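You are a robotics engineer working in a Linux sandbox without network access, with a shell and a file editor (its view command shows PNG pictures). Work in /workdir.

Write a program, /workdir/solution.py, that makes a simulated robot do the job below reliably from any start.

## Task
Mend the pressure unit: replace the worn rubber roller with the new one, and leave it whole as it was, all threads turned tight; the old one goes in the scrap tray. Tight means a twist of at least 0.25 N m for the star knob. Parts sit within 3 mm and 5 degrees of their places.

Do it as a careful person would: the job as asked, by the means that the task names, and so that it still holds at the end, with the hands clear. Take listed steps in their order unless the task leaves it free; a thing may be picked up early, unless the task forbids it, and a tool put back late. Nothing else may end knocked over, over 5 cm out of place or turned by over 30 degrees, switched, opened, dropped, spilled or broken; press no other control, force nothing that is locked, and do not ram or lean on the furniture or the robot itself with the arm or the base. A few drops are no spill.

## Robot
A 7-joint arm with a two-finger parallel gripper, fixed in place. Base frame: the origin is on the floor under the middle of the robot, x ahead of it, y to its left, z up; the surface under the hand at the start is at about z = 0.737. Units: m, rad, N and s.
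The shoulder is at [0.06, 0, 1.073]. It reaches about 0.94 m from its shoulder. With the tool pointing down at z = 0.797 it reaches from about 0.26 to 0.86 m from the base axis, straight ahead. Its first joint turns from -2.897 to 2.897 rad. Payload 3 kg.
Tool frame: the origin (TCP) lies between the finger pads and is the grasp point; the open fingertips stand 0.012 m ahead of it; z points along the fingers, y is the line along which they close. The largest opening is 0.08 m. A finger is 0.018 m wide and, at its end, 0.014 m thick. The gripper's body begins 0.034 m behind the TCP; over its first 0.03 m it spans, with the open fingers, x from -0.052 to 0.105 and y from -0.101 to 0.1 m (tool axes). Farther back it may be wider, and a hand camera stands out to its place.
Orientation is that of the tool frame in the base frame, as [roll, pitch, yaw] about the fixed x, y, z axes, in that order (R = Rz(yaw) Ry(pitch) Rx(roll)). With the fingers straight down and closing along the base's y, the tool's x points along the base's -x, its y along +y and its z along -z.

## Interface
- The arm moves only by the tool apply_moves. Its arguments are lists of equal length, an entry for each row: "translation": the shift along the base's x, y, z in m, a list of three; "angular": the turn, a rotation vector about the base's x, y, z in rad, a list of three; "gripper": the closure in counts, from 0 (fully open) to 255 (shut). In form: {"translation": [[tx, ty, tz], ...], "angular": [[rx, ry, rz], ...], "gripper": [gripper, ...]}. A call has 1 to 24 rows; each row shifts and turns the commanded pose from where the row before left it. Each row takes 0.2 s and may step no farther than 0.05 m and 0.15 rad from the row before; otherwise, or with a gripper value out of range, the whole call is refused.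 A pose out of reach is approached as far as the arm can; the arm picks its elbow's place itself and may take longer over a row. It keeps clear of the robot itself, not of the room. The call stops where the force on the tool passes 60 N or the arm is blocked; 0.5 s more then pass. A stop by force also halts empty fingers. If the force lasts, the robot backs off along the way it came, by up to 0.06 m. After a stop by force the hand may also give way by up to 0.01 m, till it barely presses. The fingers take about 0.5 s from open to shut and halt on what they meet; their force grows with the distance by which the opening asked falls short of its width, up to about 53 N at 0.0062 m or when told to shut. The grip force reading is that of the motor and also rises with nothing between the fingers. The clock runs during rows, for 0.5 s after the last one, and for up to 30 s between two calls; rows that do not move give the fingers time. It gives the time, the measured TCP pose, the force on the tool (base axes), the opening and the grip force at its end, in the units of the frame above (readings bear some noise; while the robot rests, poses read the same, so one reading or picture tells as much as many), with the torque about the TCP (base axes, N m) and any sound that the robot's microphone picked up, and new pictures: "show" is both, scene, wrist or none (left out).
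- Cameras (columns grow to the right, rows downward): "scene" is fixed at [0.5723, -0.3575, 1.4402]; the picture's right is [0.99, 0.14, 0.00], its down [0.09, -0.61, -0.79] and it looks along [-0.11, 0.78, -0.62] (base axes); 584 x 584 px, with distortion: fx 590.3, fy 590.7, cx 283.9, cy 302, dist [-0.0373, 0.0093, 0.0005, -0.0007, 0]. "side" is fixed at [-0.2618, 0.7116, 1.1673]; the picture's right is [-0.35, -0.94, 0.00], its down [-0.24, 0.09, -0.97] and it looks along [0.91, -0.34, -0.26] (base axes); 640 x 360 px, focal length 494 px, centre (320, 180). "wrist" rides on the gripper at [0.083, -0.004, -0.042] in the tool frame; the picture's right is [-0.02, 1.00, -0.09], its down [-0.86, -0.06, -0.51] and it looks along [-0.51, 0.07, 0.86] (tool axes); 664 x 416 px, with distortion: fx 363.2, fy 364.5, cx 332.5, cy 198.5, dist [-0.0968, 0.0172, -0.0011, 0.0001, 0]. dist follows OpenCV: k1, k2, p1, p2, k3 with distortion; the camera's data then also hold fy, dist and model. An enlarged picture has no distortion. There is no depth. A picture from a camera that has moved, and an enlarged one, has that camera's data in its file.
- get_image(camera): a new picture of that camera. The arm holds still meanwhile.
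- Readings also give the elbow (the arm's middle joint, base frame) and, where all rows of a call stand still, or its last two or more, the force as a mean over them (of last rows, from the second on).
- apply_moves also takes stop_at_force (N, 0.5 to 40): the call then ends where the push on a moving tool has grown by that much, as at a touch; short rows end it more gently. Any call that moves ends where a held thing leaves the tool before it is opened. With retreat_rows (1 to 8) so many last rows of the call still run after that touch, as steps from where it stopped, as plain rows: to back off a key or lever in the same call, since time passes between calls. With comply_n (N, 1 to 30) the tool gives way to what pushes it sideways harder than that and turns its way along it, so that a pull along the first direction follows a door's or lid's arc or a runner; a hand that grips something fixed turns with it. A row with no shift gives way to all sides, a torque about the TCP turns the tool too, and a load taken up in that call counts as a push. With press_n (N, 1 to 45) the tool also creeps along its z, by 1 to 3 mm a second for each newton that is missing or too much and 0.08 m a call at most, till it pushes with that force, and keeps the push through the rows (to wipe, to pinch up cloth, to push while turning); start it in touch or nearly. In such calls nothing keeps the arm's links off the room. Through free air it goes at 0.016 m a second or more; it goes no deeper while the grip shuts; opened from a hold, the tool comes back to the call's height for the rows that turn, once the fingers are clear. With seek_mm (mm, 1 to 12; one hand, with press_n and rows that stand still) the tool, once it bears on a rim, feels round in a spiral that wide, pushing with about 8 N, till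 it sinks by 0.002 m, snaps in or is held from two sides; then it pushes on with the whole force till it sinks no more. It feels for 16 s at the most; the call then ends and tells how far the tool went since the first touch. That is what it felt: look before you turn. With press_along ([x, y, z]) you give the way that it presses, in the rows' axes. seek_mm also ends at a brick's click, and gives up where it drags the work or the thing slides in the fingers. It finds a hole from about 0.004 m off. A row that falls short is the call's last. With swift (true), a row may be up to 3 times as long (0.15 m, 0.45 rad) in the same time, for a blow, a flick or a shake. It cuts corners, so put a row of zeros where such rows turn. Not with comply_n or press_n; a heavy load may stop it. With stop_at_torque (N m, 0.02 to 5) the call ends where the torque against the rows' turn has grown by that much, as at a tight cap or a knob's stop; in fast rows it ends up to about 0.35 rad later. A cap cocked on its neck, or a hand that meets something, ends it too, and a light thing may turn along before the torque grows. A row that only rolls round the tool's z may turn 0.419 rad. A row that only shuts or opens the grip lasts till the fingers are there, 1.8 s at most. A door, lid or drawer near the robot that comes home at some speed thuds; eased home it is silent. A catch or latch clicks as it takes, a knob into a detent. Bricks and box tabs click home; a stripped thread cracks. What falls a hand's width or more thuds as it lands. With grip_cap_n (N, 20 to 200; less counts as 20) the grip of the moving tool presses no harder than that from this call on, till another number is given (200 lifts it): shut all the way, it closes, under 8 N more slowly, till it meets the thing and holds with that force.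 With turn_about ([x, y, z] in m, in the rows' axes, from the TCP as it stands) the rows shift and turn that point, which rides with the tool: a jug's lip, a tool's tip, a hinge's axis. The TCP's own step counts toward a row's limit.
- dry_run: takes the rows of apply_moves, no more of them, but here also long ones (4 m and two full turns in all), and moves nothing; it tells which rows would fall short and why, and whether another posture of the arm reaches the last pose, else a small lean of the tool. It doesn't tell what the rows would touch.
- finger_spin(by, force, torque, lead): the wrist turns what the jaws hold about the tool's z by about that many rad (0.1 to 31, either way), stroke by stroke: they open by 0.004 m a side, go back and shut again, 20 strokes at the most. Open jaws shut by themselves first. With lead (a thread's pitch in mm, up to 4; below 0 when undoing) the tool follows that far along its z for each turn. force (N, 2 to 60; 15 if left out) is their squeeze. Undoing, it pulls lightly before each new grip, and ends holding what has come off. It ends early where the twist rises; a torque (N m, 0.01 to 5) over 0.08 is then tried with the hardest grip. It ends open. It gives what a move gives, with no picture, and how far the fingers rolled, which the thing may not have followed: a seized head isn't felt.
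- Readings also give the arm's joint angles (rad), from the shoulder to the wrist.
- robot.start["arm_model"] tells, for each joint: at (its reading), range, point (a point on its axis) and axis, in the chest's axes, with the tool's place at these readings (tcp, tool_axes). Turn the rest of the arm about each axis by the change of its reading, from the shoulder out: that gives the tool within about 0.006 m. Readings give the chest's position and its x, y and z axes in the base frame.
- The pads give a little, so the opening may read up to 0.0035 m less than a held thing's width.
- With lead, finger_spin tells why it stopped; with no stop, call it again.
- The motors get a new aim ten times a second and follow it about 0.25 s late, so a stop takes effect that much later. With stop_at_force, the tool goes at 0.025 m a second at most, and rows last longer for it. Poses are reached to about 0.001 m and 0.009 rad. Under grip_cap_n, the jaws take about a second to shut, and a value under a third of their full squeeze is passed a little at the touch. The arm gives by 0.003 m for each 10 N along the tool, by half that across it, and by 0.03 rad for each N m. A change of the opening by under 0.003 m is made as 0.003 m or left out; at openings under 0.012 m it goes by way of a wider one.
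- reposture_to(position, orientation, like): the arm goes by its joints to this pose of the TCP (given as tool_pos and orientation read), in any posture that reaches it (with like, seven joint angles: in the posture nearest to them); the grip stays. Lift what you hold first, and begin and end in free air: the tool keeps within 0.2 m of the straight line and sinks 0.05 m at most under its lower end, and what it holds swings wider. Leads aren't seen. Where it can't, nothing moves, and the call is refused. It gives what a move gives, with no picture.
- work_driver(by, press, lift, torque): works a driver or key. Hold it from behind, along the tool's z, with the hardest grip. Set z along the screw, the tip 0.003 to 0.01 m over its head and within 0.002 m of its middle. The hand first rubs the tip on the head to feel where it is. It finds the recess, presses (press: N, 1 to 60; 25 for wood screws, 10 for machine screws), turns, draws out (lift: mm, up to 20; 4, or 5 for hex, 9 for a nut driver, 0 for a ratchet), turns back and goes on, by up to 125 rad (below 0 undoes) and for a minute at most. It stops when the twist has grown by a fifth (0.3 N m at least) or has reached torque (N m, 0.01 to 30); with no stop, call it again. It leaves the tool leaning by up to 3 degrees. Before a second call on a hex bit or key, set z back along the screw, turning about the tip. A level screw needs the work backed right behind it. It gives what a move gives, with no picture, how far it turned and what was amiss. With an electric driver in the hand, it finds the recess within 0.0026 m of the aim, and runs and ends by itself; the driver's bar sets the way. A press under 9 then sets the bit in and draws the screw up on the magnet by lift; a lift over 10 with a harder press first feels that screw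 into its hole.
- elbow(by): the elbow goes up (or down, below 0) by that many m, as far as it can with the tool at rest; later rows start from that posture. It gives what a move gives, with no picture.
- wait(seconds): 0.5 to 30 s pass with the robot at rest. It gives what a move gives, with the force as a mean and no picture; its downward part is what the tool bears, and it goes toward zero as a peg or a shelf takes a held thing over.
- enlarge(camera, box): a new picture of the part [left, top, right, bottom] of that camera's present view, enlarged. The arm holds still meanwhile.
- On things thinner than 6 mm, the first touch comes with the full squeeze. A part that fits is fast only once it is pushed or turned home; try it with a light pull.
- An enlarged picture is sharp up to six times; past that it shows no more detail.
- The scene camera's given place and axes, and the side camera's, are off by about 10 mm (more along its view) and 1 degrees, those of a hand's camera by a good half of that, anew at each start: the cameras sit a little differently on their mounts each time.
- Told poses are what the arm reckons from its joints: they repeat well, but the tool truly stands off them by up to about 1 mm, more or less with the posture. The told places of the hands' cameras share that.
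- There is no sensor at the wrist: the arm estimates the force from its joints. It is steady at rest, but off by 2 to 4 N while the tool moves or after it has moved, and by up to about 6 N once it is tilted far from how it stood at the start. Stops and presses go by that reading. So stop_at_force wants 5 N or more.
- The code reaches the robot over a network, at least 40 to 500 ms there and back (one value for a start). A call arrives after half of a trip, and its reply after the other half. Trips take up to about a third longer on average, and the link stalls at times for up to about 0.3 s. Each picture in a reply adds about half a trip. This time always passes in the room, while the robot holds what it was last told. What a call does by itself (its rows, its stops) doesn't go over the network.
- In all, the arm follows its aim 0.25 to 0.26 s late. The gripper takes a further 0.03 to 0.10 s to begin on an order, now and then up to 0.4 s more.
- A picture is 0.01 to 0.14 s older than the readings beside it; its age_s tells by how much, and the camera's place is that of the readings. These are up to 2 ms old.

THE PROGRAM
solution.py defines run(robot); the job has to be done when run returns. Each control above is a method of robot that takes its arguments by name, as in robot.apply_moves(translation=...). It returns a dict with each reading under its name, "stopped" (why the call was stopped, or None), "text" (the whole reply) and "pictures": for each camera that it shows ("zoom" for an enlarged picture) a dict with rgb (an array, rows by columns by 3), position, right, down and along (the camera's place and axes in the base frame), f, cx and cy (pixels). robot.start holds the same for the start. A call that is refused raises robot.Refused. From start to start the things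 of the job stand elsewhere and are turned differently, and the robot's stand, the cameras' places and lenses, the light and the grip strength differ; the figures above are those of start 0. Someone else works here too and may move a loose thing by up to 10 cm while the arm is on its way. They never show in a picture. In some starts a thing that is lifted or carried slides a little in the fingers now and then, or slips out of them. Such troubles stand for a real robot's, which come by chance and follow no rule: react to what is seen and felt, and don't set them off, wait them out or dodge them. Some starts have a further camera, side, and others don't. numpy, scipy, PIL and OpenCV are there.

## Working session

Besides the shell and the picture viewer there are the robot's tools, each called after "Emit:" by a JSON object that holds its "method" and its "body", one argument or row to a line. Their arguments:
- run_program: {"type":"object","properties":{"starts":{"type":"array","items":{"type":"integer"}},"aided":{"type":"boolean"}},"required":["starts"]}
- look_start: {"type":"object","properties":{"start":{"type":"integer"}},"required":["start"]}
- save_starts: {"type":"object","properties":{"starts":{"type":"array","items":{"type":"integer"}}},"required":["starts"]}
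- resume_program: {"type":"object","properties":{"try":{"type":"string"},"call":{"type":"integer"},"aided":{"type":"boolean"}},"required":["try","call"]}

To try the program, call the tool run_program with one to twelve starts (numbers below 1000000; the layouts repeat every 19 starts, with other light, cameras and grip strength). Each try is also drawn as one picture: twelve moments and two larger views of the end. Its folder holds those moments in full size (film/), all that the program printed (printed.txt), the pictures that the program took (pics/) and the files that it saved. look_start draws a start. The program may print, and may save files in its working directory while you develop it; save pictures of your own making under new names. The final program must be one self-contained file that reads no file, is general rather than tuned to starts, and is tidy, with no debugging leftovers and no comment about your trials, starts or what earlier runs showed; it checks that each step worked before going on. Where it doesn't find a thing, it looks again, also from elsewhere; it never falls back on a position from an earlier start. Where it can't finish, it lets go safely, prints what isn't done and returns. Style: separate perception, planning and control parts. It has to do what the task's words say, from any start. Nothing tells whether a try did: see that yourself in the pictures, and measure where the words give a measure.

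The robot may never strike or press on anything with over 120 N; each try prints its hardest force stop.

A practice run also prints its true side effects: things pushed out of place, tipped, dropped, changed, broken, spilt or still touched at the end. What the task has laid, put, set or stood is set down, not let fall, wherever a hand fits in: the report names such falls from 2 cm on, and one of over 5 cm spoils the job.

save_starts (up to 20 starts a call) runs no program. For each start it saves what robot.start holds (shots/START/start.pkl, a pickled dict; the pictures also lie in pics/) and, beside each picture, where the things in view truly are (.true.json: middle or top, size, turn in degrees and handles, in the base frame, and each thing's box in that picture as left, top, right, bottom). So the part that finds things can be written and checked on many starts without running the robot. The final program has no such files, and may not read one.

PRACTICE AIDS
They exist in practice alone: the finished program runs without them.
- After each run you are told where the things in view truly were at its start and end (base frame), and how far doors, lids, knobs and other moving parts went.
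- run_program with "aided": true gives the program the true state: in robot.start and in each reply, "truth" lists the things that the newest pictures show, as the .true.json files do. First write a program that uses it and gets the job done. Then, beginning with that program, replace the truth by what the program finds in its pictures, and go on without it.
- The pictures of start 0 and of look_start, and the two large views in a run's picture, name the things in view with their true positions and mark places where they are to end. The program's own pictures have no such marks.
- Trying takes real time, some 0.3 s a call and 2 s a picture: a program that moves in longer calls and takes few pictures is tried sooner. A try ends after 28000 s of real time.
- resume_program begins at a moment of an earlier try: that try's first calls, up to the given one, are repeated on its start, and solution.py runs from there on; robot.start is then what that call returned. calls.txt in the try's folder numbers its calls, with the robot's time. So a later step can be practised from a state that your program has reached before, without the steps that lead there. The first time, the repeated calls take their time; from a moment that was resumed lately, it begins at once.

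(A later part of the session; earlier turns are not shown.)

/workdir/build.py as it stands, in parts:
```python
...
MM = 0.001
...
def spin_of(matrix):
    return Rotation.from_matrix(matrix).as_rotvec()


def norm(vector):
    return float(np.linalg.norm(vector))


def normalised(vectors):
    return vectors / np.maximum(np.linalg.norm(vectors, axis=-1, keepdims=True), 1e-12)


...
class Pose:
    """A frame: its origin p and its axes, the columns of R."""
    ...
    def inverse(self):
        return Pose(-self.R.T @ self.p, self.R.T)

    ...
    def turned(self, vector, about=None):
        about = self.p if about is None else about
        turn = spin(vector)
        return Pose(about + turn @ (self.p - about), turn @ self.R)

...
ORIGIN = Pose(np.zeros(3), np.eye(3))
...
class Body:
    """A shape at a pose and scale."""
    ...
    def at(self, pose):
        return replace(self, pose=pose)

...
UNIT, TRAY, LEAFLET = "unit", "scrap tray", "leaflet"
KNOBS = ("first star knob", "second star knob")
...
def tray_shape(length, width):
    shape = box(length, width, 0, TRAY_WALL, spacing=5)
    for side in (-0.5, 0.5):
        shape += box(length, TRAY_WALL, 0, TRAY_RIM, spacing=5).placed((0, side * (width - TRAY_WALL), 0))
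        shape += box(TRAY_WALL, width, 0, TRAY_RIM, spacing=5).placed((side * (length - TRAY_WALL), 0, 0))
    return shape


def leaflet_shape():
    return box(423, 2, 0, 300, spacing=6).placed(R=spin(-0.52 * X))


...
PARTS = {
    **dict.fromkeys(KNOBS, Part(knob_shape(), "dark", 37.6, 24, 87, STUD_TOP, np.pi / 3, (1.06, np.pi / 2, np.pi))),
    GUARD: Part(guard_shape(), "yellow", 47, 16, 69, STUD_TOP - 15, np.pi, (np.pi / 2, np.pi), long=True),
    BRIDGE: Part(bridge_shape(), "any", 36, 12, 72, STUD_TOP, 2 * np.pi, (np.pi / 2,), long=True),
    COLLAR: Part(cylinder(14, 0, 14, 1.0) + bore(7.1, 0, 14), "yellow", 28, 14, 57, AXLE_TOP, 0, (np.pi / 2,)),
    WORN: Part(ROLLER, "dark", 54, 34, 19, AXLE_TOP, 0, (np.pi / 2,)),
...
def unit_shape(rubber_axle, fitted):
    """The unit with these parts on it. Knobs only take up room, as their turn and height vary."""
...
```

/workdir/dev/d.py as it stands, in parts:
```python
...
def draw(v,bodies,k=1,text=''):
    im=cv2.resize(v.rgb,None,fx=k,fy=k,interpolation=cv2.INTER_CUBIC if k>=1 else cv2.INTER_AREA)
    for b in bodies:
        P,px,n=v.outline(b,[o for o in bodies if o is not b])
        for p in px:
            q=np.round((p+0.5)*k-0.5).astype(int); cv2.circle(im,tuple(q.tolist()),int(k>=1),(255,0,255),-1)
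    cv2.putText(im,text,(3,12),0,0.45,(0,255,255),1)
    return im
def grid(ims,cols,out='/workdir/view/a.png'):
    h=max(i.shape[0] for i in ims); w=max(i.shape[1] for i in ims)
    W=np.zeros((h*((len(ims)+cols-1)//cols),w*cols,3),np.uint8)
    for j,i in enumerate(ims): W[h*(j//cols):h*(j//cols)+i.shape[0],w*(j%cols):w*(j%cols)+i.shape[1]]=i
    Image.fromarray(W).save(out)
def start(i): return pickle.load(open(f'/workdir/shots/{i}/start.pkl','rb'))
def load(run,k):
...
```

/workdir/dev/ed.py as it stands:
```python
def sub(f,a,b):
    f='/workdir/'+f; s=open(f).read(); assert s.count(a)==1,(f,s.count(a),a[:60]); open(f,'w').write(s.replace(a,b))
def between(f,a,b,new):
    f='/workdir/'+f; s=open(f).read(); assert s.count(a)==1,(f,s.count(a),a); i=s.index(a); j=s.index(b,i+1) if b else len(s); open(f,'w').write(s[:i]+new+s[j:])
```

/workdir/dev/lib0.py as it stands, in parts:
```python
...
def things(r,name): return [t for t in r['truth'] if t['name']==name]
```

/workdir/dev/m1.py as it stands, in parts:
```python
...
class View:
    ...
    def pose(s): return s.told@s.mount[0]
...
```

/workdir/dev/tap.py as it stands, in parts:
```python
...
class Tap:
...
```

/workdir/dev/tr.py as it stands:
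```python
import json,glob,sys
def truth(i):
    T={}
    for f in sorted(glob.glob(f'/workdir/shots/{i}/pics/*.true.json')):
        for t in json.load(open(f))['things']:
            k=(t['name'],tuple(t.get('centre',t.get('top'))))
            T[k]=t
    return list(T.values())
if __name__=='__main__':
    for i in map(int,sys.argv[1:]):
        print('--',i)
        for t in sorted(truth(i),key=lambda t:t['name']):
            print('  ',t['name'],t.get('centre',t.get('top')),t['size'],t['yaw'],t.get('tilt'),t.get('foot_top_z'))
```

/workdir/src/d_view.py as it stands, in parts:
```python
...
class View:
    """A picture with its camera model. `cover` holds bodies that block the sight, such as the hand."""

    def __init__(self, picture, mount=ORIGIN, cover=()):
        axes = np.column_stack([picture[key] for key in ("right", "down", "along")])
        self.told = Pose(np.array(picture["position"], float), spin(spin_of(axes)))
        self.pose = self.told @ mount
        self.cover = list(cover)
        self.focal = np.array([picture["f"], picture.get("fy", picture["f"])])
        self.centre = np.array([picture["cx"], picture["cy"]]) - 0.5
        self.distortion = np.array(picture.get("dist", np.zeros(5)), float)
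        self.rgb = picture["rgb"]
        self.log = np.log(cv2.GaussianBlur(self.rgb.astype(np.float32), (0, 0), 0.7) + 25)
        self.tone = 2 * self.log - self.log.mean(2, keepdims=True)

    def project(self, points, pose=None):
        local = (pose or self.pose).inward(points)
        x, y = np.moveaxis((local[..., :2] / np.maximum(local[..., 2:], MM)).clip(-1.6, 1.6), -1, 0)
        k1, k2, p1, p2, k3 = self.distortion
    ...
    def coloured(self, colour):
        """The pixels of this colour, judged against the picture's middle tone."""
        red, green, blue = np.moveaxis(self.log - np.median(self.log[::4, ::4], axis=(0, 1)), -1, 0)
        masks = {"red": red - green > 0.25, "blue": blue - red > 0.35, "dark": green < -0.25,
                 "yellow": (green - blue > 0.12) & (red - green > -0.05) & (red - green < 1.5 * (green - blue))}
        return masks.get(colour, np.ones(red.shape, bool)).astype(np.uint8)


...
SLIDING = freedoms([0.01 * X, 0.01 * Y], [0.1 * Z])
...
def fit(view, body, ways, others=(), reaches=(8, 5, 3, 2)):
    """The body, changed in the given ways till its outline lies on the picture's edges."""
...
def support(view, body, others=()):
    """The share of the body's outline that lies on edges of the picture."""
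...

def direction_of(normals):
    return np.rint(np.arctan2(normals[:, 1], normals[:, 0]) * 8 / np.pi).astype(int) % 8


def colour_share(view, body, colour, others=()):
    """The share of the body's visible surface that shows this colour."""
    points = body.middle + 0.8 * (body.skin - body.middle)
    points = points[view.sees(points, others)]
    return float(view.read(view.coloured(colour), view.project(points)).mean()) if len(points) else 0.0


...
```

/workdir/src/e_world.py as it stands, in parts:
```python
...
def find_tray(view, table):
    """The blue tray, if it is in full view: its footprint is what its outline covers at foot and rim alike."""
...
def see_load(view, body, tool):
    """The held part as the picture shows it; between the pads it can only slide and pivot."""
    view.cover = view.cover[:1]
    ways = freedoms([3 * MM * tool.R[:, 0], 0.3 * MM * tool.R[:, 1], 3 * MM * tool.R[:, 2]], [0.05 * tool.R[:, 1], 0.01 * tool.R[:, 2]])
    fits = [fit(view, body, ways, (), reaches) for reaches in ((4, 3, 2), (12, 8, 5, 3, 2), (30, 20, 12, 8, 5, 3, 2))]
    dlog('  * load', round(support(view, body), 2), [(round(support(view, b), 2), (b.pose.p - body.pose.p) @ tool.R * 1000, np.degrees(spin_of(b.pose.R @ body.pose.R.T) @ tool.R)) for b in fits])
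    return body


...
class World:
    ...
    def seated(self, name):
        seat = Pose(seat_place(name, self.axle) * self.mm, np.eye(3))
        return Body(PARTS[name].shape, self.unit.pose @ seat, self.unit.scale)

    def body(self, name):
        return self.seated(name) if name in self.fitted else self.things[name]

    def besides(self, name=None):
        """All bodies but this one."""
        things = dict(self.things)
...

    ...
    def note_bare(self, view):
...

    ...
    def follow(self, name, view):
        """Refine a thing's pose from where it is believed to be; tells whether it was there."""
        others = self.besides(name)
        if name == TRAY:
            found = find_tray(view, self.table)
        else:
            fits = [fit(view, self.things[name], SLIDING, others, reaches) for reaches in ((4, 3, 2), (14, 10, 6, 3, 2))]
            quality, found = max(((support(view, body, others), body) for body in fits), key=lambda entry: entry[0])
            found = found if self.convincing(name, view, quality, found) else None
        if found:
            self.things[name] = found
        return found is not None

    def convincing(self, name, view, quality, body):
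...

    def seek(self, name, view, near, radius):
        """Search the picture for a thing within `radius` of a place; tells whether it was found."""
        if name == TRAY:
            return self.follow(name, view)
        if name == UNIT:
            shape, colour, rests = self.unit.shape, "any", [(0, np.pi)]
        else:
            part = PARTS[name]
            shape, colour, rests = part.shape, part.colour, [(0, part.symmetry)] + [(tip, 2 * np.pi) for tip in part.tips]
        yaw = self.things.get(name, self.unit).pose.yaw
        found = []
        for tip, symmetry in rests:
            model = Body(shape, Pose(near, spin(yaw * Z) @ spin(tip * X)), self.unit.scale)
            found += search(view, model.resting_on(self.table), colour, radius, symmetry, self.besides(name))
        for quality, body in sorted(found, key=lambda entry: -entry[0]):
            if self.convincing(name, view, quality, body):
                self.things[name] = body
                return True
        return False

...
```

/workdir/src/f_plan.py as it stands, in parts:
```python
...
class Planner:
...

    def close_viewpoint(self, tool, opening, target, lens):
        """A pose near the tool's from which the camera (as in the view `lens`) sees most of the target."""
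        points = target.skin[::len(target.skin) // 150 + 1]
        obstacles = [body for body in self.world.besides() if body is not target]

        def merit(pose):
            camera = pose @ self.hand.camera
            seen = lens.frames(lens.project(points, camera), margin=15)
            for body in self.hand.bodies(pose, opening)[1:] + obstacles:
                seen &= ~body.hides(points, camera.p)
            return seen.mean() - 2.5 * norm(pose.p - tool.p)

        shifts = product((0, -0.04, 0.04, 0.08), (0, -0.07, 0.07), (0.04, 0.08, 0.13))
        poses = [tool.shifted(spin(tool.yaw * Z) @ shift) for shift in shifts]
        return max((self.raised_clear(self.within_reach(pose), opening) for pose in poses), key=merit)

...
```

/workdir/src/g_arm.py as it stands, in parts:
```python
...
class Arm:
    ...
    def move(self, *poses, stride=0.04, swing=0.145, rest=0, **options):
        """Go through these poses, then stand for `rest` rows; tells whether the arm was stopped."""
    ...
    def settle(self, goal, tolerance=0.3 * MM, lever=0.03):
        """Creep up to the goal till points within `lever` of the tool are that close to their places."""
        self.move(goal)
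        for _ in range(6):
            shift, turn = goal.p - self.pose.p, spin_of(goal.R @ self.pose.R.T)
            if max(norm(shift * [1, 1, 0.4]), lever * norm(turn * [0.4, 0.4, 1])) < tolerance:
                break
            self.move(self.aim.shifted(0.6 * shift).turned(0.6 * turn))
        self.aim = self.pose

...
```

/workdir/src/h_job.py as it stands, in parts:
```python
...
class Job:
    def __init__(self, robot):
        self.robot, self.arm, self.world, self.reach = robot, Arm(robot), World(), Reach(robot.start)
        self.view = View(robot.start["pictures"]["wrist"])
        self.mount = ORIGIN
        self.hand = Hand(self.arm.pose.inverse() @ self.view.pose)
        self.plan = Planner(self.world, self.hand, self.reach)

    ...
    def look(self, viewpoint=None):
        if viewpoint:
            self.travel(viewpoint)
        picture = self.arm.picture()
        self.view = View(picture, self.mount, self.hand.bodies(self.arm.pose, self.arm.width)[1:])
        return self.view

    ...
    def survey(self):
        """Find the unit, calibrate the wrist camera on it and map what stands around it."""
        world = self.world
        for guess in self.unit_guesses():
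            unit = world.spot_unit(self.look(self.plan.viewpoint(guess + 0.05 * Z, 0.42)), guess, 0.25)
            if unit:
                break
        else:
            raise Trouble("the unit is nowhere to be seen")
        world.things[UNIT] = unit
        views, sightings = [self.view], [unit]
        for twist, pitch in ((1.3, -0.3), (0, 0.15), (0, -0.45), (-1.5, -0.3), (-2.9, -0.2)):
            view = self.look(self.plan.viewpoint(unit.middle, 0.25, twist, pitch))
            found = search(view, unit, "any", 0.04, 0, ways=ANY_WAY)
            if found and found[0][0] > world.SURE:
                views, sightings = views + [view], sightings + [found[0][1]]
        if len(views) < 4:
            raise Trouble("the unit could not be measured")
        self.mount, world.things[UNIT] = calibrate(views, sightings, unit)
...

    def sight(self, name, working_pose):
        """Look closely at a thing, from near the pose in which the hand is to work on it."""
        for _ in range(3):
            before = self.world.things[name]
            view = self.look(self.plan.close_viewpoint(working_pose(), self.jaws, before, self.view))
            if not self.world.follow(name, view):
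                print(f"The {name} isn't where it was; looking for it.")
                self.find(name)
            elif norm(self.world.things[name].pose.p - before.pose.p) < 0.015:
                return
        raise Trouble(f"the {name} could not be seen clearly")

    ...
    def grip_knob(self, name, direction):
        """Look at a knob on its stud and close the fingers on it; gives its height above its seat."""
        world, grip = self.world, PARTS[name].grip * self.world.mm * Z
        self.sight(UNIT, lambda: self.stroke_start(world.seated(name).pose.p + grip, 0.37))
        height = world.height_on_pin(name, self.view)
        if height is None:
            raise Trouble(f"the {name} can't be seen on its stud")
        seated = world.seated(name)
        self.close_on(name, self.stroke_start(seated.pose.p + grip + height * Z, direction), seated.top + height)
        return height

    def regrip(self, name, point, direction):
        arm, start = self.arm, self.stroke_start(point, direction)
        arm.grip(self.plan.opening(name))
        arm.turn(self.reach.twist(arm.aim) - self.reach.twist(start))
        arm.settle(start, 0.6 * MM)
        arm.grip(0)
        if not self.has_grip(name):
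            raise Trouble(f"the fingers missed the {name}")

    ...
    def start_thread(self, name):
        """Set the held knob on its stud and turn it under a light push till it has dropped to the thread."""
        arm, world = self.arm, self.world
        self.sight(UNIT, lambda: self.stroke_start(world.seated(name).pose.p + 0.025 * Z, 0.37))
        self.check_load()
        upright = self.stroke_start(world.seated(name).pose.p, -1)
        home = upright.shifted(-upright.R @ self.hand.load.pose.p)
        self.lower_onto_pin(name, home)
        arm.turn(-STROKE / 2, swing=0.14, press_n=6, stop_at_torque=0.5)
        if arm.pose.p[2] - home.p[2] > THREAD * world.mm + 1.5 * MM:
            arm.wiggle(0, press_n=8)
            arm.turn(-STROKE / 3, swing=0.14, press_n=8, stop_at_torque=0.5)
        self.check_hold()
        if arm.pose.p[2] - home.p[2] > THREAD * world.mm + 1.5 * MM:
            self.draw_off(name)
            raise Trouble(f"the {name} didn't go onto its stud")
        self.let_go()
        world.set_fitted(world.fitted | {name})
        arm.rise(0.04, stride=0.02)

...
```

```bash
cd /workdir; wc -l src/*.py; L=runs/011_start1/log.txt; grep -E "^  \* (conv|height|load|find_tray)|^==|^  v" $L | cut -c1-200 | tr '\n' '|' | sed 's/|  \*/\n */g; s/|==/\n==/g' | head -40; grep -A32 "set_aside first" $L | grep "#" | cut -c1-190
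```

```text
   23 src/a_head.py
  246 src/b_geom.py
   98 src/c_things.py
  212 src/d_view.py
  198 src/e_world.py
  201 src/f_plan.py
   70 src/g_arm.py
  366 src/h_job.py
 1414 total
  v0|  v1|  v2|  v3|  v4|  v5|  v6|  v7
 * convincing new roller True q0.91 c0.87 [296.5 628.7 738.1] y2.10 t0.0 s0.950
 * find_tray [448.7 607.5 738.1] y10.61 t0.0 s1.000[144.6 110.8  30. ]
== set_aside first star knob call 16 t 67|  v8
 * convincing unit True q0.65 c1.00 [106.2 605.7 738.1] y2.19 t0.0 s0.950
 * convincing first star knob False q0.54 c0.99 [ 13.1 602.2 820.5] y3.77 t0.0 s0.950
 * height_on_pin first star knob None|  v9
 * convincing unit True q0.67 c1.00 [106.3 605.5 738.1] y2.20 t0.0 s0.950
 * convincing first star knob True q0.70 c0.99 [ 13.2 601.9 820.9] y1.00 t0.0 s0.950
 * height_on_pin first star knob 0.09|  v10
 * load 0.23 [(0.24, array([-0.6,  0. ,  0.1]), array([-0. , -0.2, -0. ])), (0.47, array([-0.4, -0. , -0.9]), array([-0.,  0., -0.])), (0.47, array([-0.4, -0. , -0.9]), array([ 0. ,  0.1, -0. ]))]
== set_aside second star knob call 106 t 220|  v11
 * convincing unit True q0.69 c1.00 [106.7 605.1 738.1] y2.41 t0.0 s0.950
 * convincing second star knob True q0.78 c0.86 [199.7 609.  821.9] y28.95 t0.0 s0.950
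 * height_on_pin second star knob 1.07|  v12
 * load 0.09 [(0.1, array([-0.2, -0. ,  0.2]), array([0. , 0.1, 0. ])), (0.32, array([-1.1, -0. , -1.8]), array([-0.,  0., -0.])), (0.32, array([-1.1, -0. , -1.8]), array([-0.,  0., -0.]))]
== set_aside finger guard call 188 t 355|  v13
 * convincing unit True q0.84 c1.00 [106.3 605.2 738.1] y2.40 t0.0 s0.950|  v14
 * load 0.01 [(0.83, array([-0. , -0.1,  1.2]), array([-0. , -0.5, -0.2])), (0.88, array([-0. , -0.1,  1.2]), array([-0. , -0.4, -0.1])), (0.88, array([-0. , -0.1,  1.2]), array([-0. , -0.4, -0.2]))]
== set_aside bridge plate call 202 t 380|  v15
 * convincing unit True q0.88 c1.00 [106.2 605.5 738.1] y2.33 t0.0 s0.950|  v16
 * load 0.45 [(0.8, array([-0.2, -0. ,  0.6]), array([-0. , -0.1,  0.1])), (0.8, array([-0.2, -0. ,  0.6]), array([-0. , -0.1,  0.1])), (0.8, array([-0.2, -0. ,  0.6]), array([-0. , -0.2,  0.1]))]
== set_aside collar call 220 t 408|  v17
 * convincing unit True q0.76 c1.00 [105.8 604.9 738.1] y2.21 t0.0 s0.950|  v18
 * load 0.48 [(0.95, array([ 0.4, -0.1,  0.1]), array([ 0., -0., -0.])), (0.95, array([ 0.4, -0. ,  0.1]), array([-0., -0., -0.])), (0.95, array([ 0.4, -0. ,  0.1]), array([ 0., -0., -0.]))]
== scrap worn roller call 236 t 433|  v19
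 * convincing unit True q0.75 c1.00 [105.2 606.  738.1] y2.31 t0.0 s0.950|  v20
 * find_tray None
 * find_tray None|  v21
 * find_tray [449.2 607.2 738.1] y10.71 t0.0 s1.000[145.4 111.7  30. ]|  v22
 * find_tray None
 * find_tray None|  v23
 * find_tray [449.4 607.5 738.1] y10.62 t0.0 s1.000[145.5 111.6  30. ]|  v24
 * find_tray None
 * find_tray None|  v25
 * find_tray [449.1 607.4 738.1] y10.70 t0.0 s1.000[145.4 111.8  30. ]|  v26
 * find_tray None
 * find_tray None|  v27
 * find_tray [449.3 607.5 738.1] y10.60 t0.0 s1.000[145.7 111.8  30. ]|  v28
 * find_tray None
  #17 t74 n13 d[-170.5  153.4 -194.1] a[ 0.   0.  31.7] g0  -> p[ 84.9 567.5 884. ] y-85.2 F[-2.3  1.4  1.5] T0.1 w79.9 q-0.13  
  #18 t74 n1 d[0. 0. 0.] a[0. 0. 0.] g0 {'show': 'wrist'} -> p[ 85.  567.2 884. ] y-85.3 F[-2.1  1.4  1.2] T0.11 w79.9 q-0.13  
  #19 t76 n2 d[0. 0. 0.] a[0. 0. 0.] g0  -> p[ 85.  567.2 883.9] y-85.3 F[-2.2  1.3  1.2] T0.1 w79.9 q-0.13  
  #20 t77 n1 d[-1.5 -1.1  0.3] a[-0.2  0.1 -0.2] g0 {'stop_at_force': 20} -> p[ 84.2 566.6 884.3] y-85.3 F[-2.   1.8  1.2] T0.15 w79.9 q-0.13  
  #21 t78 n2 d[ 1.3  1.2 -0.3] a[ 0.2 -0.1  0.3] g0  -> p[ 85.4 567.7 882.9] y-85.3 F[-1.9  0.9  1.4] T0.05 w79.9 q-0.13  
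  #22 t79 n1 d[0. 0. 0.] a[0. 0. 0.] g0 {'show': 'wrist'} -> p[ 85.3 567.7 883. ] y-85.3 F[-1.8  1.   1.4] T0.04 w79.9 q-0.13  
  #23 t82 n11 d[-73.1  33.6 -17.2] a[  0.    0.  -75.8] g103  -> p[ 11.8 602.2 867.2] y-161.0 F[-0.4  1.5  1.1] T0.04 w48.0 q1.23  
  #24 t84 n5 d[  0.    0.  -22.8] a[0. 0. 0.] g103 {'stop_at_force': 10} -> p[ 12.  601.8 843.2] y-160.9 F[-0.3  1.1  1.7] T-0.02 w48.0 q1.22  
  #25 t85 n1 d[0. 0. 0.] a[0. 0. 0.] g103  -> p[ 12.  601.8 843.1] y-160.9 F[-0.4  1.1  1.7] T-0.02 w48.0 q1.22  
  #26 t86 n1 d[0.7 0.1 0.4] a[ 0.  -0.2  0. ] g103  -> p[ 12.7 602.2 843.3] y-160.9 F[-0.8  0.7  1.3] T0.05 w48.0 q1.23  
  #27 t86 n1 d[ 0.3 -0.2  0.2] a[-0.1  0.1  0. ] g103  -> p[ 12.8 602.1 843.4] y-160.9 F[-0.9  0.5  1.2] T0.05 w48.0 q1.23  
  #28 t88 n2 d[0. 0. 0.] a[0. 0. 0.] g255  -> p[ 12.9 601.2 843.8] y-160.8 F[-0.7  0.2  1.7] T-0.13 w35.3 q1.22  
  #29 t89 n1 d[ 0.  0. -4.] a[0. 0. 0.] g255  -> p[ 12.9 601.2 843.8] y-160.8 F[-0.6 -2.8  9.6] T-0.03 w35.3 q1.22  
  #30 t91 n6 d[0. 0. 0.] a[ 0.  -0.  34.4] g255  -> p[ 12.8 601.4 843.9] y-126.4 F[-0.2 -3.2  8.8] T0.14 w35.3 q0.69  
  #31 t92 n1 d[0. 0. 4.] a[0. 0. 0.] g255  -> p[ 12.8 601.4 843.9] y-126.4 F[-0.2  0.2  0.7] T0.13 w35.3 q0.69  
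  #32 t94 n10 d[0.  0.  0.7] a[ -0.1  -0.7 206.3] g255 {'stop_at_torque': 0.5} -> p[ 12.5 600.6 844.5] y80.2 F[-2.5 -0.3  0.9] T-0.1 w35.3 q-2.56  
  #33 t96 n2 d[0. 0. 0.] a[0. 0. 0.] g103  -> p[ 13.6 601.5 845.2] y79.8 F[-1.3  1.3  0.3] T0.03 w48.2 q-2.56  
  #34 t98 n11 d[0. 0. 0.] a[   0.1    0.8 -240.6] g103  -> p[ 13.1 601.8 844.3] y-161.2 F[-0.2  1.   1.5] T-0.09 w48.2 q1.24  
  #35 t99 n1 d[ 0.1 -0.9  0.4] a[-0.2  0.  -0. ] g103  -> p[ 13.6 601.2 845.6] y-160.7 F[-0.9  0.9  0.9] T-0.07 w48.2 q1.23  
  #36 t100 n1 d[-0.4  0.  -0.7] a[ 0.1  0.  -0.1] g103  -> p[ 12.6 600.4 844.2] y-160.7 F[-0.7  0.8  1.5] T-0.01 w48.2 q1.23  
  #37 t101 n1 d[0.2 0.5 0.2] a[ 0.1  0.  -0.1] g103  -> p[ 13.  601.2 844.6] y-160.7 F[-1.1  0.2  1.9] T-0.02 w48.2 q1.23  
  #38 t102 n2 d[0. 0. 0.] a[0. 0. 0.] g255  -> p[ 12.9 601.2 844.9] y-161.0 F[-0.8  0.6  2.1] T-0.05 w35.3 q1.24  
  #39 t105 n11 d[0.  0.  0.8] a[  0.3   0.5 240.5] g255 {'stop_at_torque': 0.5} -> p[ 12.7 600.9 845.6] y79.5 F[-2.4 -1.2  1.6] T-0.05 w35.3 q-2.56  
```

```bash
cd /workdir && cat > dev/sv.py <<'E'
from d import *
# sv.py run cols scale ks...
ims=[]
for k in sys.argv[4:]:
    run,k=k.split(':') if ':' in k else (sys.argv[1],k)
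    raw=k.endswith('r'); v=load(run,int(k.rstrip('r')))
    ims.append(draw(v,[] if raw else list(v.world.things.values())+([v.held] if v.held else []),float(sys.argv[3]),f'{run} v{k}'))
grid(ims,int(sys.argv[2]))
E
python dev/sv.py 011_start1 3 1 8 10 12 16 18 20; L=runs/011_start1/log.txt; sed -n '/#92 /,/#106 /p;/#188 /,/#202 /p' $L | grep "#" | cut -c1-230
```

```text
  #92 t197 n11 d[0. 0. 0.] a[  -0.4   -1.6 -241.1] g103  -> p[ 13.  601.9 852.4] y-161.4 F[0.2 1.  1.1] T0.03 w47.3 q1.26  
  #93 t198 n1 d[ 0.5  0.5 -1. ] a[ 0.4 -0.1 -0.1] g103  -> p[ 13.7 602.3 851. ] y-161.2 F[0.2 0.4 1.4] T0.0 w47.3 q1.26  
  #94 t198 n1 d[-0.5 -0.7  0. ] a[-0.1 -0.1  0.2] g103  -> p[ 12.9 601.9 851.1] y-161.2 F[0.8 0.7 1.1] T0.02 w47.3 q1.26  
  #95 t199 n1 d[ 0.  -0.4 -0. ] a[-0.1 -0.1  0.2] g103  -> p[ 13.9 600.6 851. ] y-160.9 F[0.7 0.8 1.5] T-0.02 w47.3 q1.26  
  #96 t200 n1 d[-0.6  0.4  0. ] a[-0. -0.  0.] g103  -> p[ 13.1 601.5 851.3] y-160.9 F[1. 1. 1.] T0.04 w47.3 q1.26  
  #97 t202 n2 d[0. 0. 0.] a[0. 0. 0.] g255  -> p[ 13.1 601.4 851.2] y-160.9 F[1.  0.7 1. ] T0.04 w35.3 q1.26  
  #98 t204 n11 d[0.  0.  0.8] a[  0.   -0.1 240.7] g255 {'stop_at_torque': 0.5} -> p[ 12.1 601.  851.5] y80.3 F[ 0.8 -2.3  3.5] T0.06 w35.3 q-2.55  
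  #99 t206 n4 d[0. 0. 4.] a[0. 0. 0.] g255 {'stop_at_force': 6} -> p[ 12.5 601.1 855.9] y80.1 F[0.5 0.9 0.6] T0.04 w35.3 q-2.55  
  #100 t207 n2 d[0.  0.  6.7] a[0. 0. 0.] g255 {'stop_at_force': 10} -> p[ 12.4 601.2 862.9] y80.1 F[-0.4  0.9  0.9] T-0.08 w35.3 q-2.55  
  #101 t210 n14 d[-44.1 -21.9  13.7] a[   0.1    0.1 -101.2] g255  -> p[-31.8 578.9 876.5] y-21.4 F[1.  1.4 0.3] T0.1 w35.3 q-0.87  
  #102 t214 n13 d[-40.7 -20.3 -65. ] a[  0.2   0.2 -93.4] g255  -> p[-72.5 558.5 811.1] y-114.4 F[-1.1  1.5  1.6] T0.11 w35.3 q0.74  
  #103 t215 n1 d[0. 0. 0.] a[0. 0. 0.] g255 {'show': 'wrist'} -> p[-72.2 558.6 811.4] y-115.0 F[-0.4  1.5  0.7] T-0.06 w35.3 q0.74  
  #104 t218 n12 d[  0.    0.  -55.9] a[0. 0. 0.] g255 {'stop_at_force': 7} -> p[-73.  558.9 759.9] y-115.0 F[-0.4  0.3  2.4] T-0.04 w35.3 q0.76 stopped in row 12: the force on the tool changed by as much as was asked; the commande
  #105 t219 n2 d[0. 0. 0.] a[0. 0. 0.] g103  -> p[-73.  558.9 759.9] y-115.0 F[-0.2  0.9  1.6] T-0.04 w47.3 q0.76  
  #106 t220 n2 d[ 0.  0. 40.] a[0. 0. 0.] g103  -> p[-71.3 558.6 799.4] y-115.0 F[-0.6  0.8  0.3] T0.01 w47.3 q0.75  
  #188 t355 n2 d[ 0.  0. 40.] a[0. 0. 0.] g103  -> p[289.2 532.8 798.4] y-88.2 F[-1.   0.7  0.9] T0.01 w48.0 q-0.32  
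  #189 t359 n15 d[-143.1   73.4  100.1] a[-0.5 -1.  90.6] g103  -> p[146.4 606.3 899.5] y2.7 F[ 0.  -0.3  0.2] T0.05 w48.0 q-1.54  
  #190 t359 n1 d[0. 0. 0.] a[0. 0. 0.] g103 {'show': 'wrist'} -> p[146.5 606.2 899.6] y2.5 F[-0.4 -0.4  0.4] T0.06 w48.0 q-1.54  
  #191 t361 n4 d[-40.4  -1.5 -60.1] a[ 0.  0. -0.] g74  -> p[106.1 604.9 839.1] y2.5 F[-1.1  0.7  2. ] T0.05 w57.1 q-1.41  
  #192 t363 n4 d[  0.    0.  -19.9] a[0. 0. 0.] g74 {'stop_at_force': 10} -> p[106.3 604.7 819.1] y2.5 F[-2.4 -0.3  1.9] T0.09 w57.1 q-1.39  
  #193 t364 n1 d[0. 0. 0.] a[0. 0. 0.] g74  -> p[106.4 604.6 819.1] y2.5 F[-2.3 -0.4  2. ] T0.09 w57.1 q-1.39  
  #194 t364 n1 d[-0.1  0.4 -0.1] a[-0.1  0.1 -0. ] g74  -> p[106.4 604.6 819.1] y2.5 F[-2.2 -0.5  1.8] T0.09 w57.1 q-1.39  
  #195 t365 n1 d[-0.1  0.4 -0.1] a[-0.1  0.1 -0. ] g74  -> p[105.9 605.4 819. ] y2.5 F[-2.5 -0.6  1.8] T-0.02 w57.1 q-1.40  
  #196 t367 n2 d[0. 0. 0.] a[0. 0. 0.] g255  -> p[106.  605.4 819.1] y2.5 F[-2.5 -0.8  1.6] T0.02 w44.9 q-1.40  
  #197 t369 n5 d[ 0.   0.  21.2] a[0. 0. 0.] g255 {'stop_at_force': 10} -> p[105.5 605.1 839.5] y2.5 F[-0.7 -0.2 -1.1] T0.02 w44.9 q-1.41  
  #198 t374 n19 d[-359.6  -15.3  -46.7] a[ 0.1  0.  -0.1] g255  -> p[-254.3  589.9  792.7] y2.5 F[0.6 0.2 0.8] T0.12 w44.9 q-0.81  
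  #199 t374 n1 d[0. 0. 0.] a[0. 0. 0.] g255 {'show': 'wrist'} -> p[-254.3  589.9  793.2] y2.5 F[0.7 0.2 0.8] T0.09 w44.9 q-0.81  
  #200 t378 n10 d[  0.    0.  -45.6] a[0. 0. 0.] g255 {'stop_at_force': 7} -> p[-254.6  590.3  753.1] y2.5 F[-1.7  0.2  2.8] T0.06 w44.9 q-0.79 stopped in row 10: the force on the tool changed by as much as was asked; the commande
  #201 t379 n2 d[0. 0. 0.] a[0. 0. 0.] g74  -> p[-254.5  590.4  753.1] y2.5 F[-1.7  0.7  2. ] T0.08 w56.9 q-0.79  
  #202 t380 n2 d[ 0.  0. 40.] a[0. 0. 0.] g74  -> p[-253.9  589.5  792.9] y2.5 F[-1.7  0.   1.7] T-0.01 w56.9 q-0.81  
```

View /workdir/view/a.png

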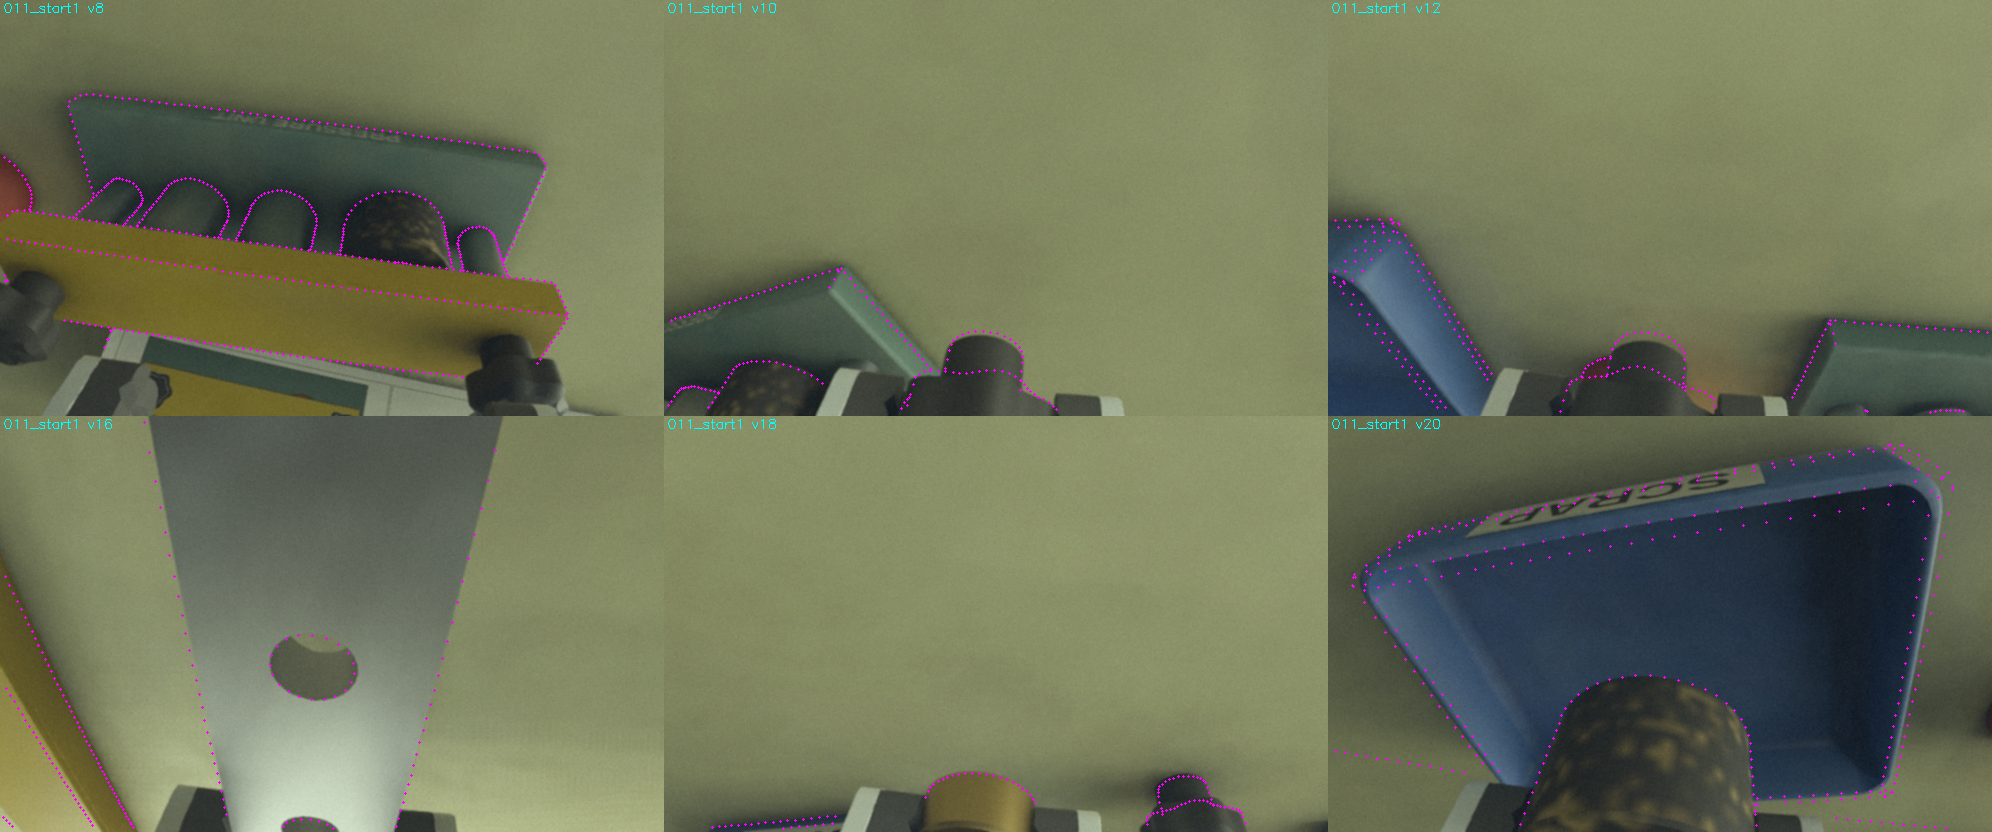

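```bash
cd /workdir && python - <<'E'
import sys; sys.path.insert(0,'dev')
from ed import *
sub('src/d_view.py',"def __init__(self, picture, mount=ORIGIN, cover=()):","def __init__(self, picture, mount=ORIGIN, cover=(), neutral=None):")
sub('src/d_view.py',"""keepdims=True)

    def project""","""keepdims=True)
        self.middle_tone = np.median(self.log[::4, ::4], axis=(0, 1))
        self.neutral = self.middle_tone if neutral is None else neutral

    def project""")
between('src/d_view.py','        """The pixels of this colour',"        masks = {",'''        """The pixels of this colour, judged against the table's tone, `neutral`."""
        exposure = np.mean(self.middle_tone - self.neutral)
        red, green, blue = np.moveaxis(self.log - self.neutral - exposure, -1, 0)
''')
sub('src/d_view.py',"    points = body.middle + 0.8 * (body.skin - body.middle)\n","    points = body.skin + 4 * MM * normalised(body.middle - body.skin)\n")
sub('src/e_world.py',"""            found = find_tray(view, self.table)
        else:
            fits = [fit(view, self.things[name], SLIDING, others, reaches) for reaches in ((4, 3, 2), (14, 10, 6, 3, 2))]
            quality, found = max(((support(view, body, others), body) for body in fits), key=lambda entry: entry[0])
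            found = found if self.convincing(name, view, quality, found) else None
        if found:
            self.things[name] = found
        return found is not None
""","""            return colour_share(view, self.things[TRAY], "blue", others) > 0.8
        fits = [fit(view, self.things[name], SLIDING, others, reaches) for reaches in ((4, 3, 2), (14, 10, 6, 3, 2))]
        quality, found = best_supported(view, fits, others)
        if self.convincing(name, view, quality, found):
            self.things[name] = found
        return self.things[name] is found
""")
sub('src/e_world.py',"""            return self.follow(name, view)
""","""            tray = find_tray(view, self.table)
            if tray:
                self.things[TRAY] = tray
            return tray is not None
""")
sub('src/e_world.py',"max(((support(view, body, others), body) for body in fits), key=lambda entry: entry[0])","best_supported(view, fits, others)")
sub('src/d_view.py',"def direction_of(",'''def best_supported(view, bodies, others=()):
    return max(((support(view, body, others), body) for body in bodies), key=lambda entry: entry[0])


def direction_of(''')
sub('src/e_world.py',"0.01 * tool.R[:, 2]])","(0.01 if body.size > 0.1 else 0.3) * body.pose.R[:, 2]])\n    if body.shape is PARTS[KNOBS[0]].shape:\n        body = body.at(Pose(body.pose.p, best_supported(view, [fit(view, body.at(body.pose.turned(k * 0.35 * body.pose.R[:, 2])), ways, (), (12, 8, 5, 3, 2)) for k in range(3)])[1].pose.R))")
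sub('src/e_world.py',"[(round(support(view, b), 2), (b.pose.p - body.pose.p) @ tool.R * 1000, np.degrees(spin_of(b.pose.R @ body.pose.R.T) @ tool.R)) for b in fits])","[f'{q:.2f} {(b.pose.p - body.pose.p) @ tool.R * 1000} {np.degrees(spin_of(b.pose.R @ body.pose.R.T) @ tool.R)}' for q, b in [best_supported(view, fits)]])")
sub('src/f_plan.py',"def close_viewpoint(self, tool, opening, target, lens):","def close_viewpoint(self, tool, opening, target, obstacles, lens):")
sub('src/f_plan.py',"        obstacles = [body for body in self.world.besides() if body is not target]\n","")
between('src/h_job.py',"    def sight(self","            if not self.world.follow",'''    def sight(self, name, working_pose, seat=None):
        """Look closely at a thing, or one seat of the unit, from near where the hand is to work on it."""
        for _ in range(3):
            before = self.world.things[name]
            target = self.world.seated(seat) if seat else before
            view = self.look(self.plan.close_viewpoint(working_pose(), self.jaws, target, self.world.besides(name), self.view))
''')
sub('src/h_job.py',"pose.p + grip, 0.37))","pose.p + grip, 0.37), seat=name)")
sub('src/h_job.py',"pose.p + 0.025 * Z, 0.37))","pose.p + 0.025 * Z, 0.37), seat=name)")
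sub('src/h_job.py',"self.arm.width)[1:])","self.arm.width)[1:], self.table_tone)")
sub('src/h_job.py',"        self.mount = ORIGIN\n","        self.mount, self.table_tone = ORIGIN, None\n")
sub('src/h_job.py',"        world.things[UNIT] = unit\n","        world.things[UNIT], self.table_tone = unit, self.view.middle_tone\n")
sub('src/g_arm.py',"""        self.move(goal)
        for _ in range(6):""","""        if norm(goal.p - self.aim.p) > 1.5 * MM or norm(spin_of(goal.R @ self.aim.R.T)) > 0.015:
            self.move(goal)
        for _ in range(6):""")
sub('src/h_job.py',"arm.settle(start, 0.6 * MM)","arm.settle(start, 0.7 * MM)")
E
cat > dev/res.py <<'E'
import sys
run,n=sys.argv[1:3]
open('/workdir/dev/resume.py','w').write(f'''
_RUN='/workdir/runs/{run}/'; _N={n}; _SURVEY='/workdir/runs/{sys.argv[3] if len(sys.argv)>3 else run}/'
'''+'''
_line=[l for l in open(_RUN+'log.txt') if l.startswith('==') and f'call {_N} ' in l][0]
def _survey(j):
    st=_pk.load(open(_RUN+f'state{_N}.pkl','rb')); w=j.world; w.table,w.axle,w.fitted=st['table'],st['axle'],st['fitted']; _S['n']=_N
    for n,b in st['things'].items():
        sh=PARTS[n].shape if n in PARTS else unit_shape(w.axle,w.fitted) if n==UNIT else leaflet_shape() if n==LEAFLET else tray_shape(*(b[3][:2]/MM))
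        w.things[n]=Body(sh,Pose(b[0],b[1]),b[2])
    j.mount=Pose(*st['mount']); j.arm.opening=st['opening']; _S['pic']=8
    for k in(7,6,0):
        s=_pk.load(open(_SURVEY+f'v{k:03d}.pkl','rb')); v=View({**s['pic'],'rgb':cv2.imdecode(s['pic']['rgb'],1)},j.mount); w.note_bare(v)
    j.table_tone=v.middle_tone; j.hand.camera=Pose(*s['tool']).inverse()@v.pose
Job.survey=_survey
_per2=Job.persist
def _skip(j,step,*a):
    if step.__name__=='_survey': return step()
    if _S.get('go') or _line.startswith(f"== {step.__name__} {' '.join(a)}"): _S['go']=1; return _per2(j,step,*a)
Job.persist=_skip
_tapinit=Tap.__init__
def _ti(s,r):
    _tapinit(s,r); s0=_pk.load(open('/workdir/shots/0/start.pkl','rb'))
    s.start={**s0,**r.start,'pictures':r.get_image(camera='wrist')['pictures']}
Tap.__init__=_ti
''')
E
python dev/res.py 011_start1 236; dev/mk.sh tap resume; sed -n '234,239p' runs/011_start1/calls.txt | cut -c1-150
```

```text
234 431.0 s apply_moves
235 432.2 s apply_moves
236 433.3 s apply_moves
237 437.1 s apply_moves
238 438.0 s apply_moves
239 440.0 s apply_moves
```

Emit:
{"method": "resume_program", "body": {
  "try": "011_start1",
  "call": 236,
  "aided": true
}}

```text
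start 1: the program ran to its end; ended at 629 s after 91 calls; force stops 0; side effects: none; picture: runs/012_start1/film.png
truly, at the start (base frame, m): new roller middle [0.297, 0.629, 0.755], turned -35.0 degrees; steel roller middle [0.114, 0.606, 0.78], turned 2.0 degrees; steel roller middle [0.16, 0.607, 0.78], turned 2.0 degrees; bridge plate middle [0.106, 0.606, 0.812], turned 2.0 degrees; finger guard middle [0.106, 0.606, 0.812], turned 2.0 degrees; star knob middle [0.013, 0.602, 0.834], turned 2.0 degrees; star knob middle [0.2, 0.609, 0.836], turned 90.0 degrees; worn rubber roller middle [0.057, 0.604, 0.773], turned 2.0 degrees; scrap top [0.45, 0.608, 0.741], turned 11.0 degrees
truly, at the end (base frame, m): new roller middle [0.056, 0.604, 0.773], turned -66.0 degrees; brass collar middle [0.295, 0.46, 0.744], turned -88.0 degrees; steel roller middle [0.114, 0.606, 0.78], turned 2.0 degrees; steel roller middle [0.16, 0.607, 0.78], turned 2.0 degrees; bridge plate middle [-0.189, 0.474, 0.743], turned 2.0 degrees; finger guard middle [-0.254, 0.59, 0.746], turned 2.0 degrees; star knob middle [-0.073, 0.558, 0.751], turned -65.0 degrees; star knob middle [0.289, 0.533, 0.751], turned -168.0 degrees; worn rubber roller middle [0.448, 0.607, 0.759], turned 55.0 degrees; scrap top [0.45, 0.608, 0.741], turned 11.0 degrees; scrap tray middle [0.45, 0.608, 0.751], turned 11.0 degrees
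new roller height -5.7609382907442e-05
The collar isn't where it was; looking for it.
The collar isn't where it was; looking for it.
The collar isn't where it was; looking for it.
Trying again: the collar could not be seen clearly.
The collar isn't where it was; looking for it.
The collar isn't where it was; looking for it.
The collar isn't where it was; looking for it.
Trying again: the collar could not be seen clearly.
The collar isn't where it was; looking for it.
The collar isn't where it was; looking for it.
The collar isn't where it was; looking for it.
Trying again: the collar could not be seen clearly.
The collar isn't where it was; looking for it.
Trying again: the fingers missed the collar.
Traceback (most recent call last):
  File "solution.py", line 1481, in run
    try: _run(Tap(robot))
         ~~~~^^^^^^^^^^^^
  File "solution.py", line 1425, in run
    job.persist(job.refit, name)
    ~~~~~~~~~~~^^^^^^^^^^^^^^^^^
  File "solution.py", line 1504, in _skip
    if _S.get('go') or _line.startswith(f"== {step.__name__} {' '.join(a)}"): _S['go']=1; return _per2(j,step,*a)
                                                                                                 ~~~~~^^^^^^^^^^^
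  File "solution.py", line 1476, in _per
    dlog('==',step.__name__,name,'call',_S['n'],'t',round(j.arm.reply['clock'])); _pk.dump(_state(j),open(f"state{_S['n']}.pkl",'wb')); return _persist(j,step,name)
                                                                                                                                               ~~~~~~~~^^^^^^^^^^^^^
  File "solution.py", line 1415, in persist
    raise Trouble(f"the {name} defied all tries")
<run_path>.Trouble: the collar defied all tries

cpu 50 calls 326 pics 33
```

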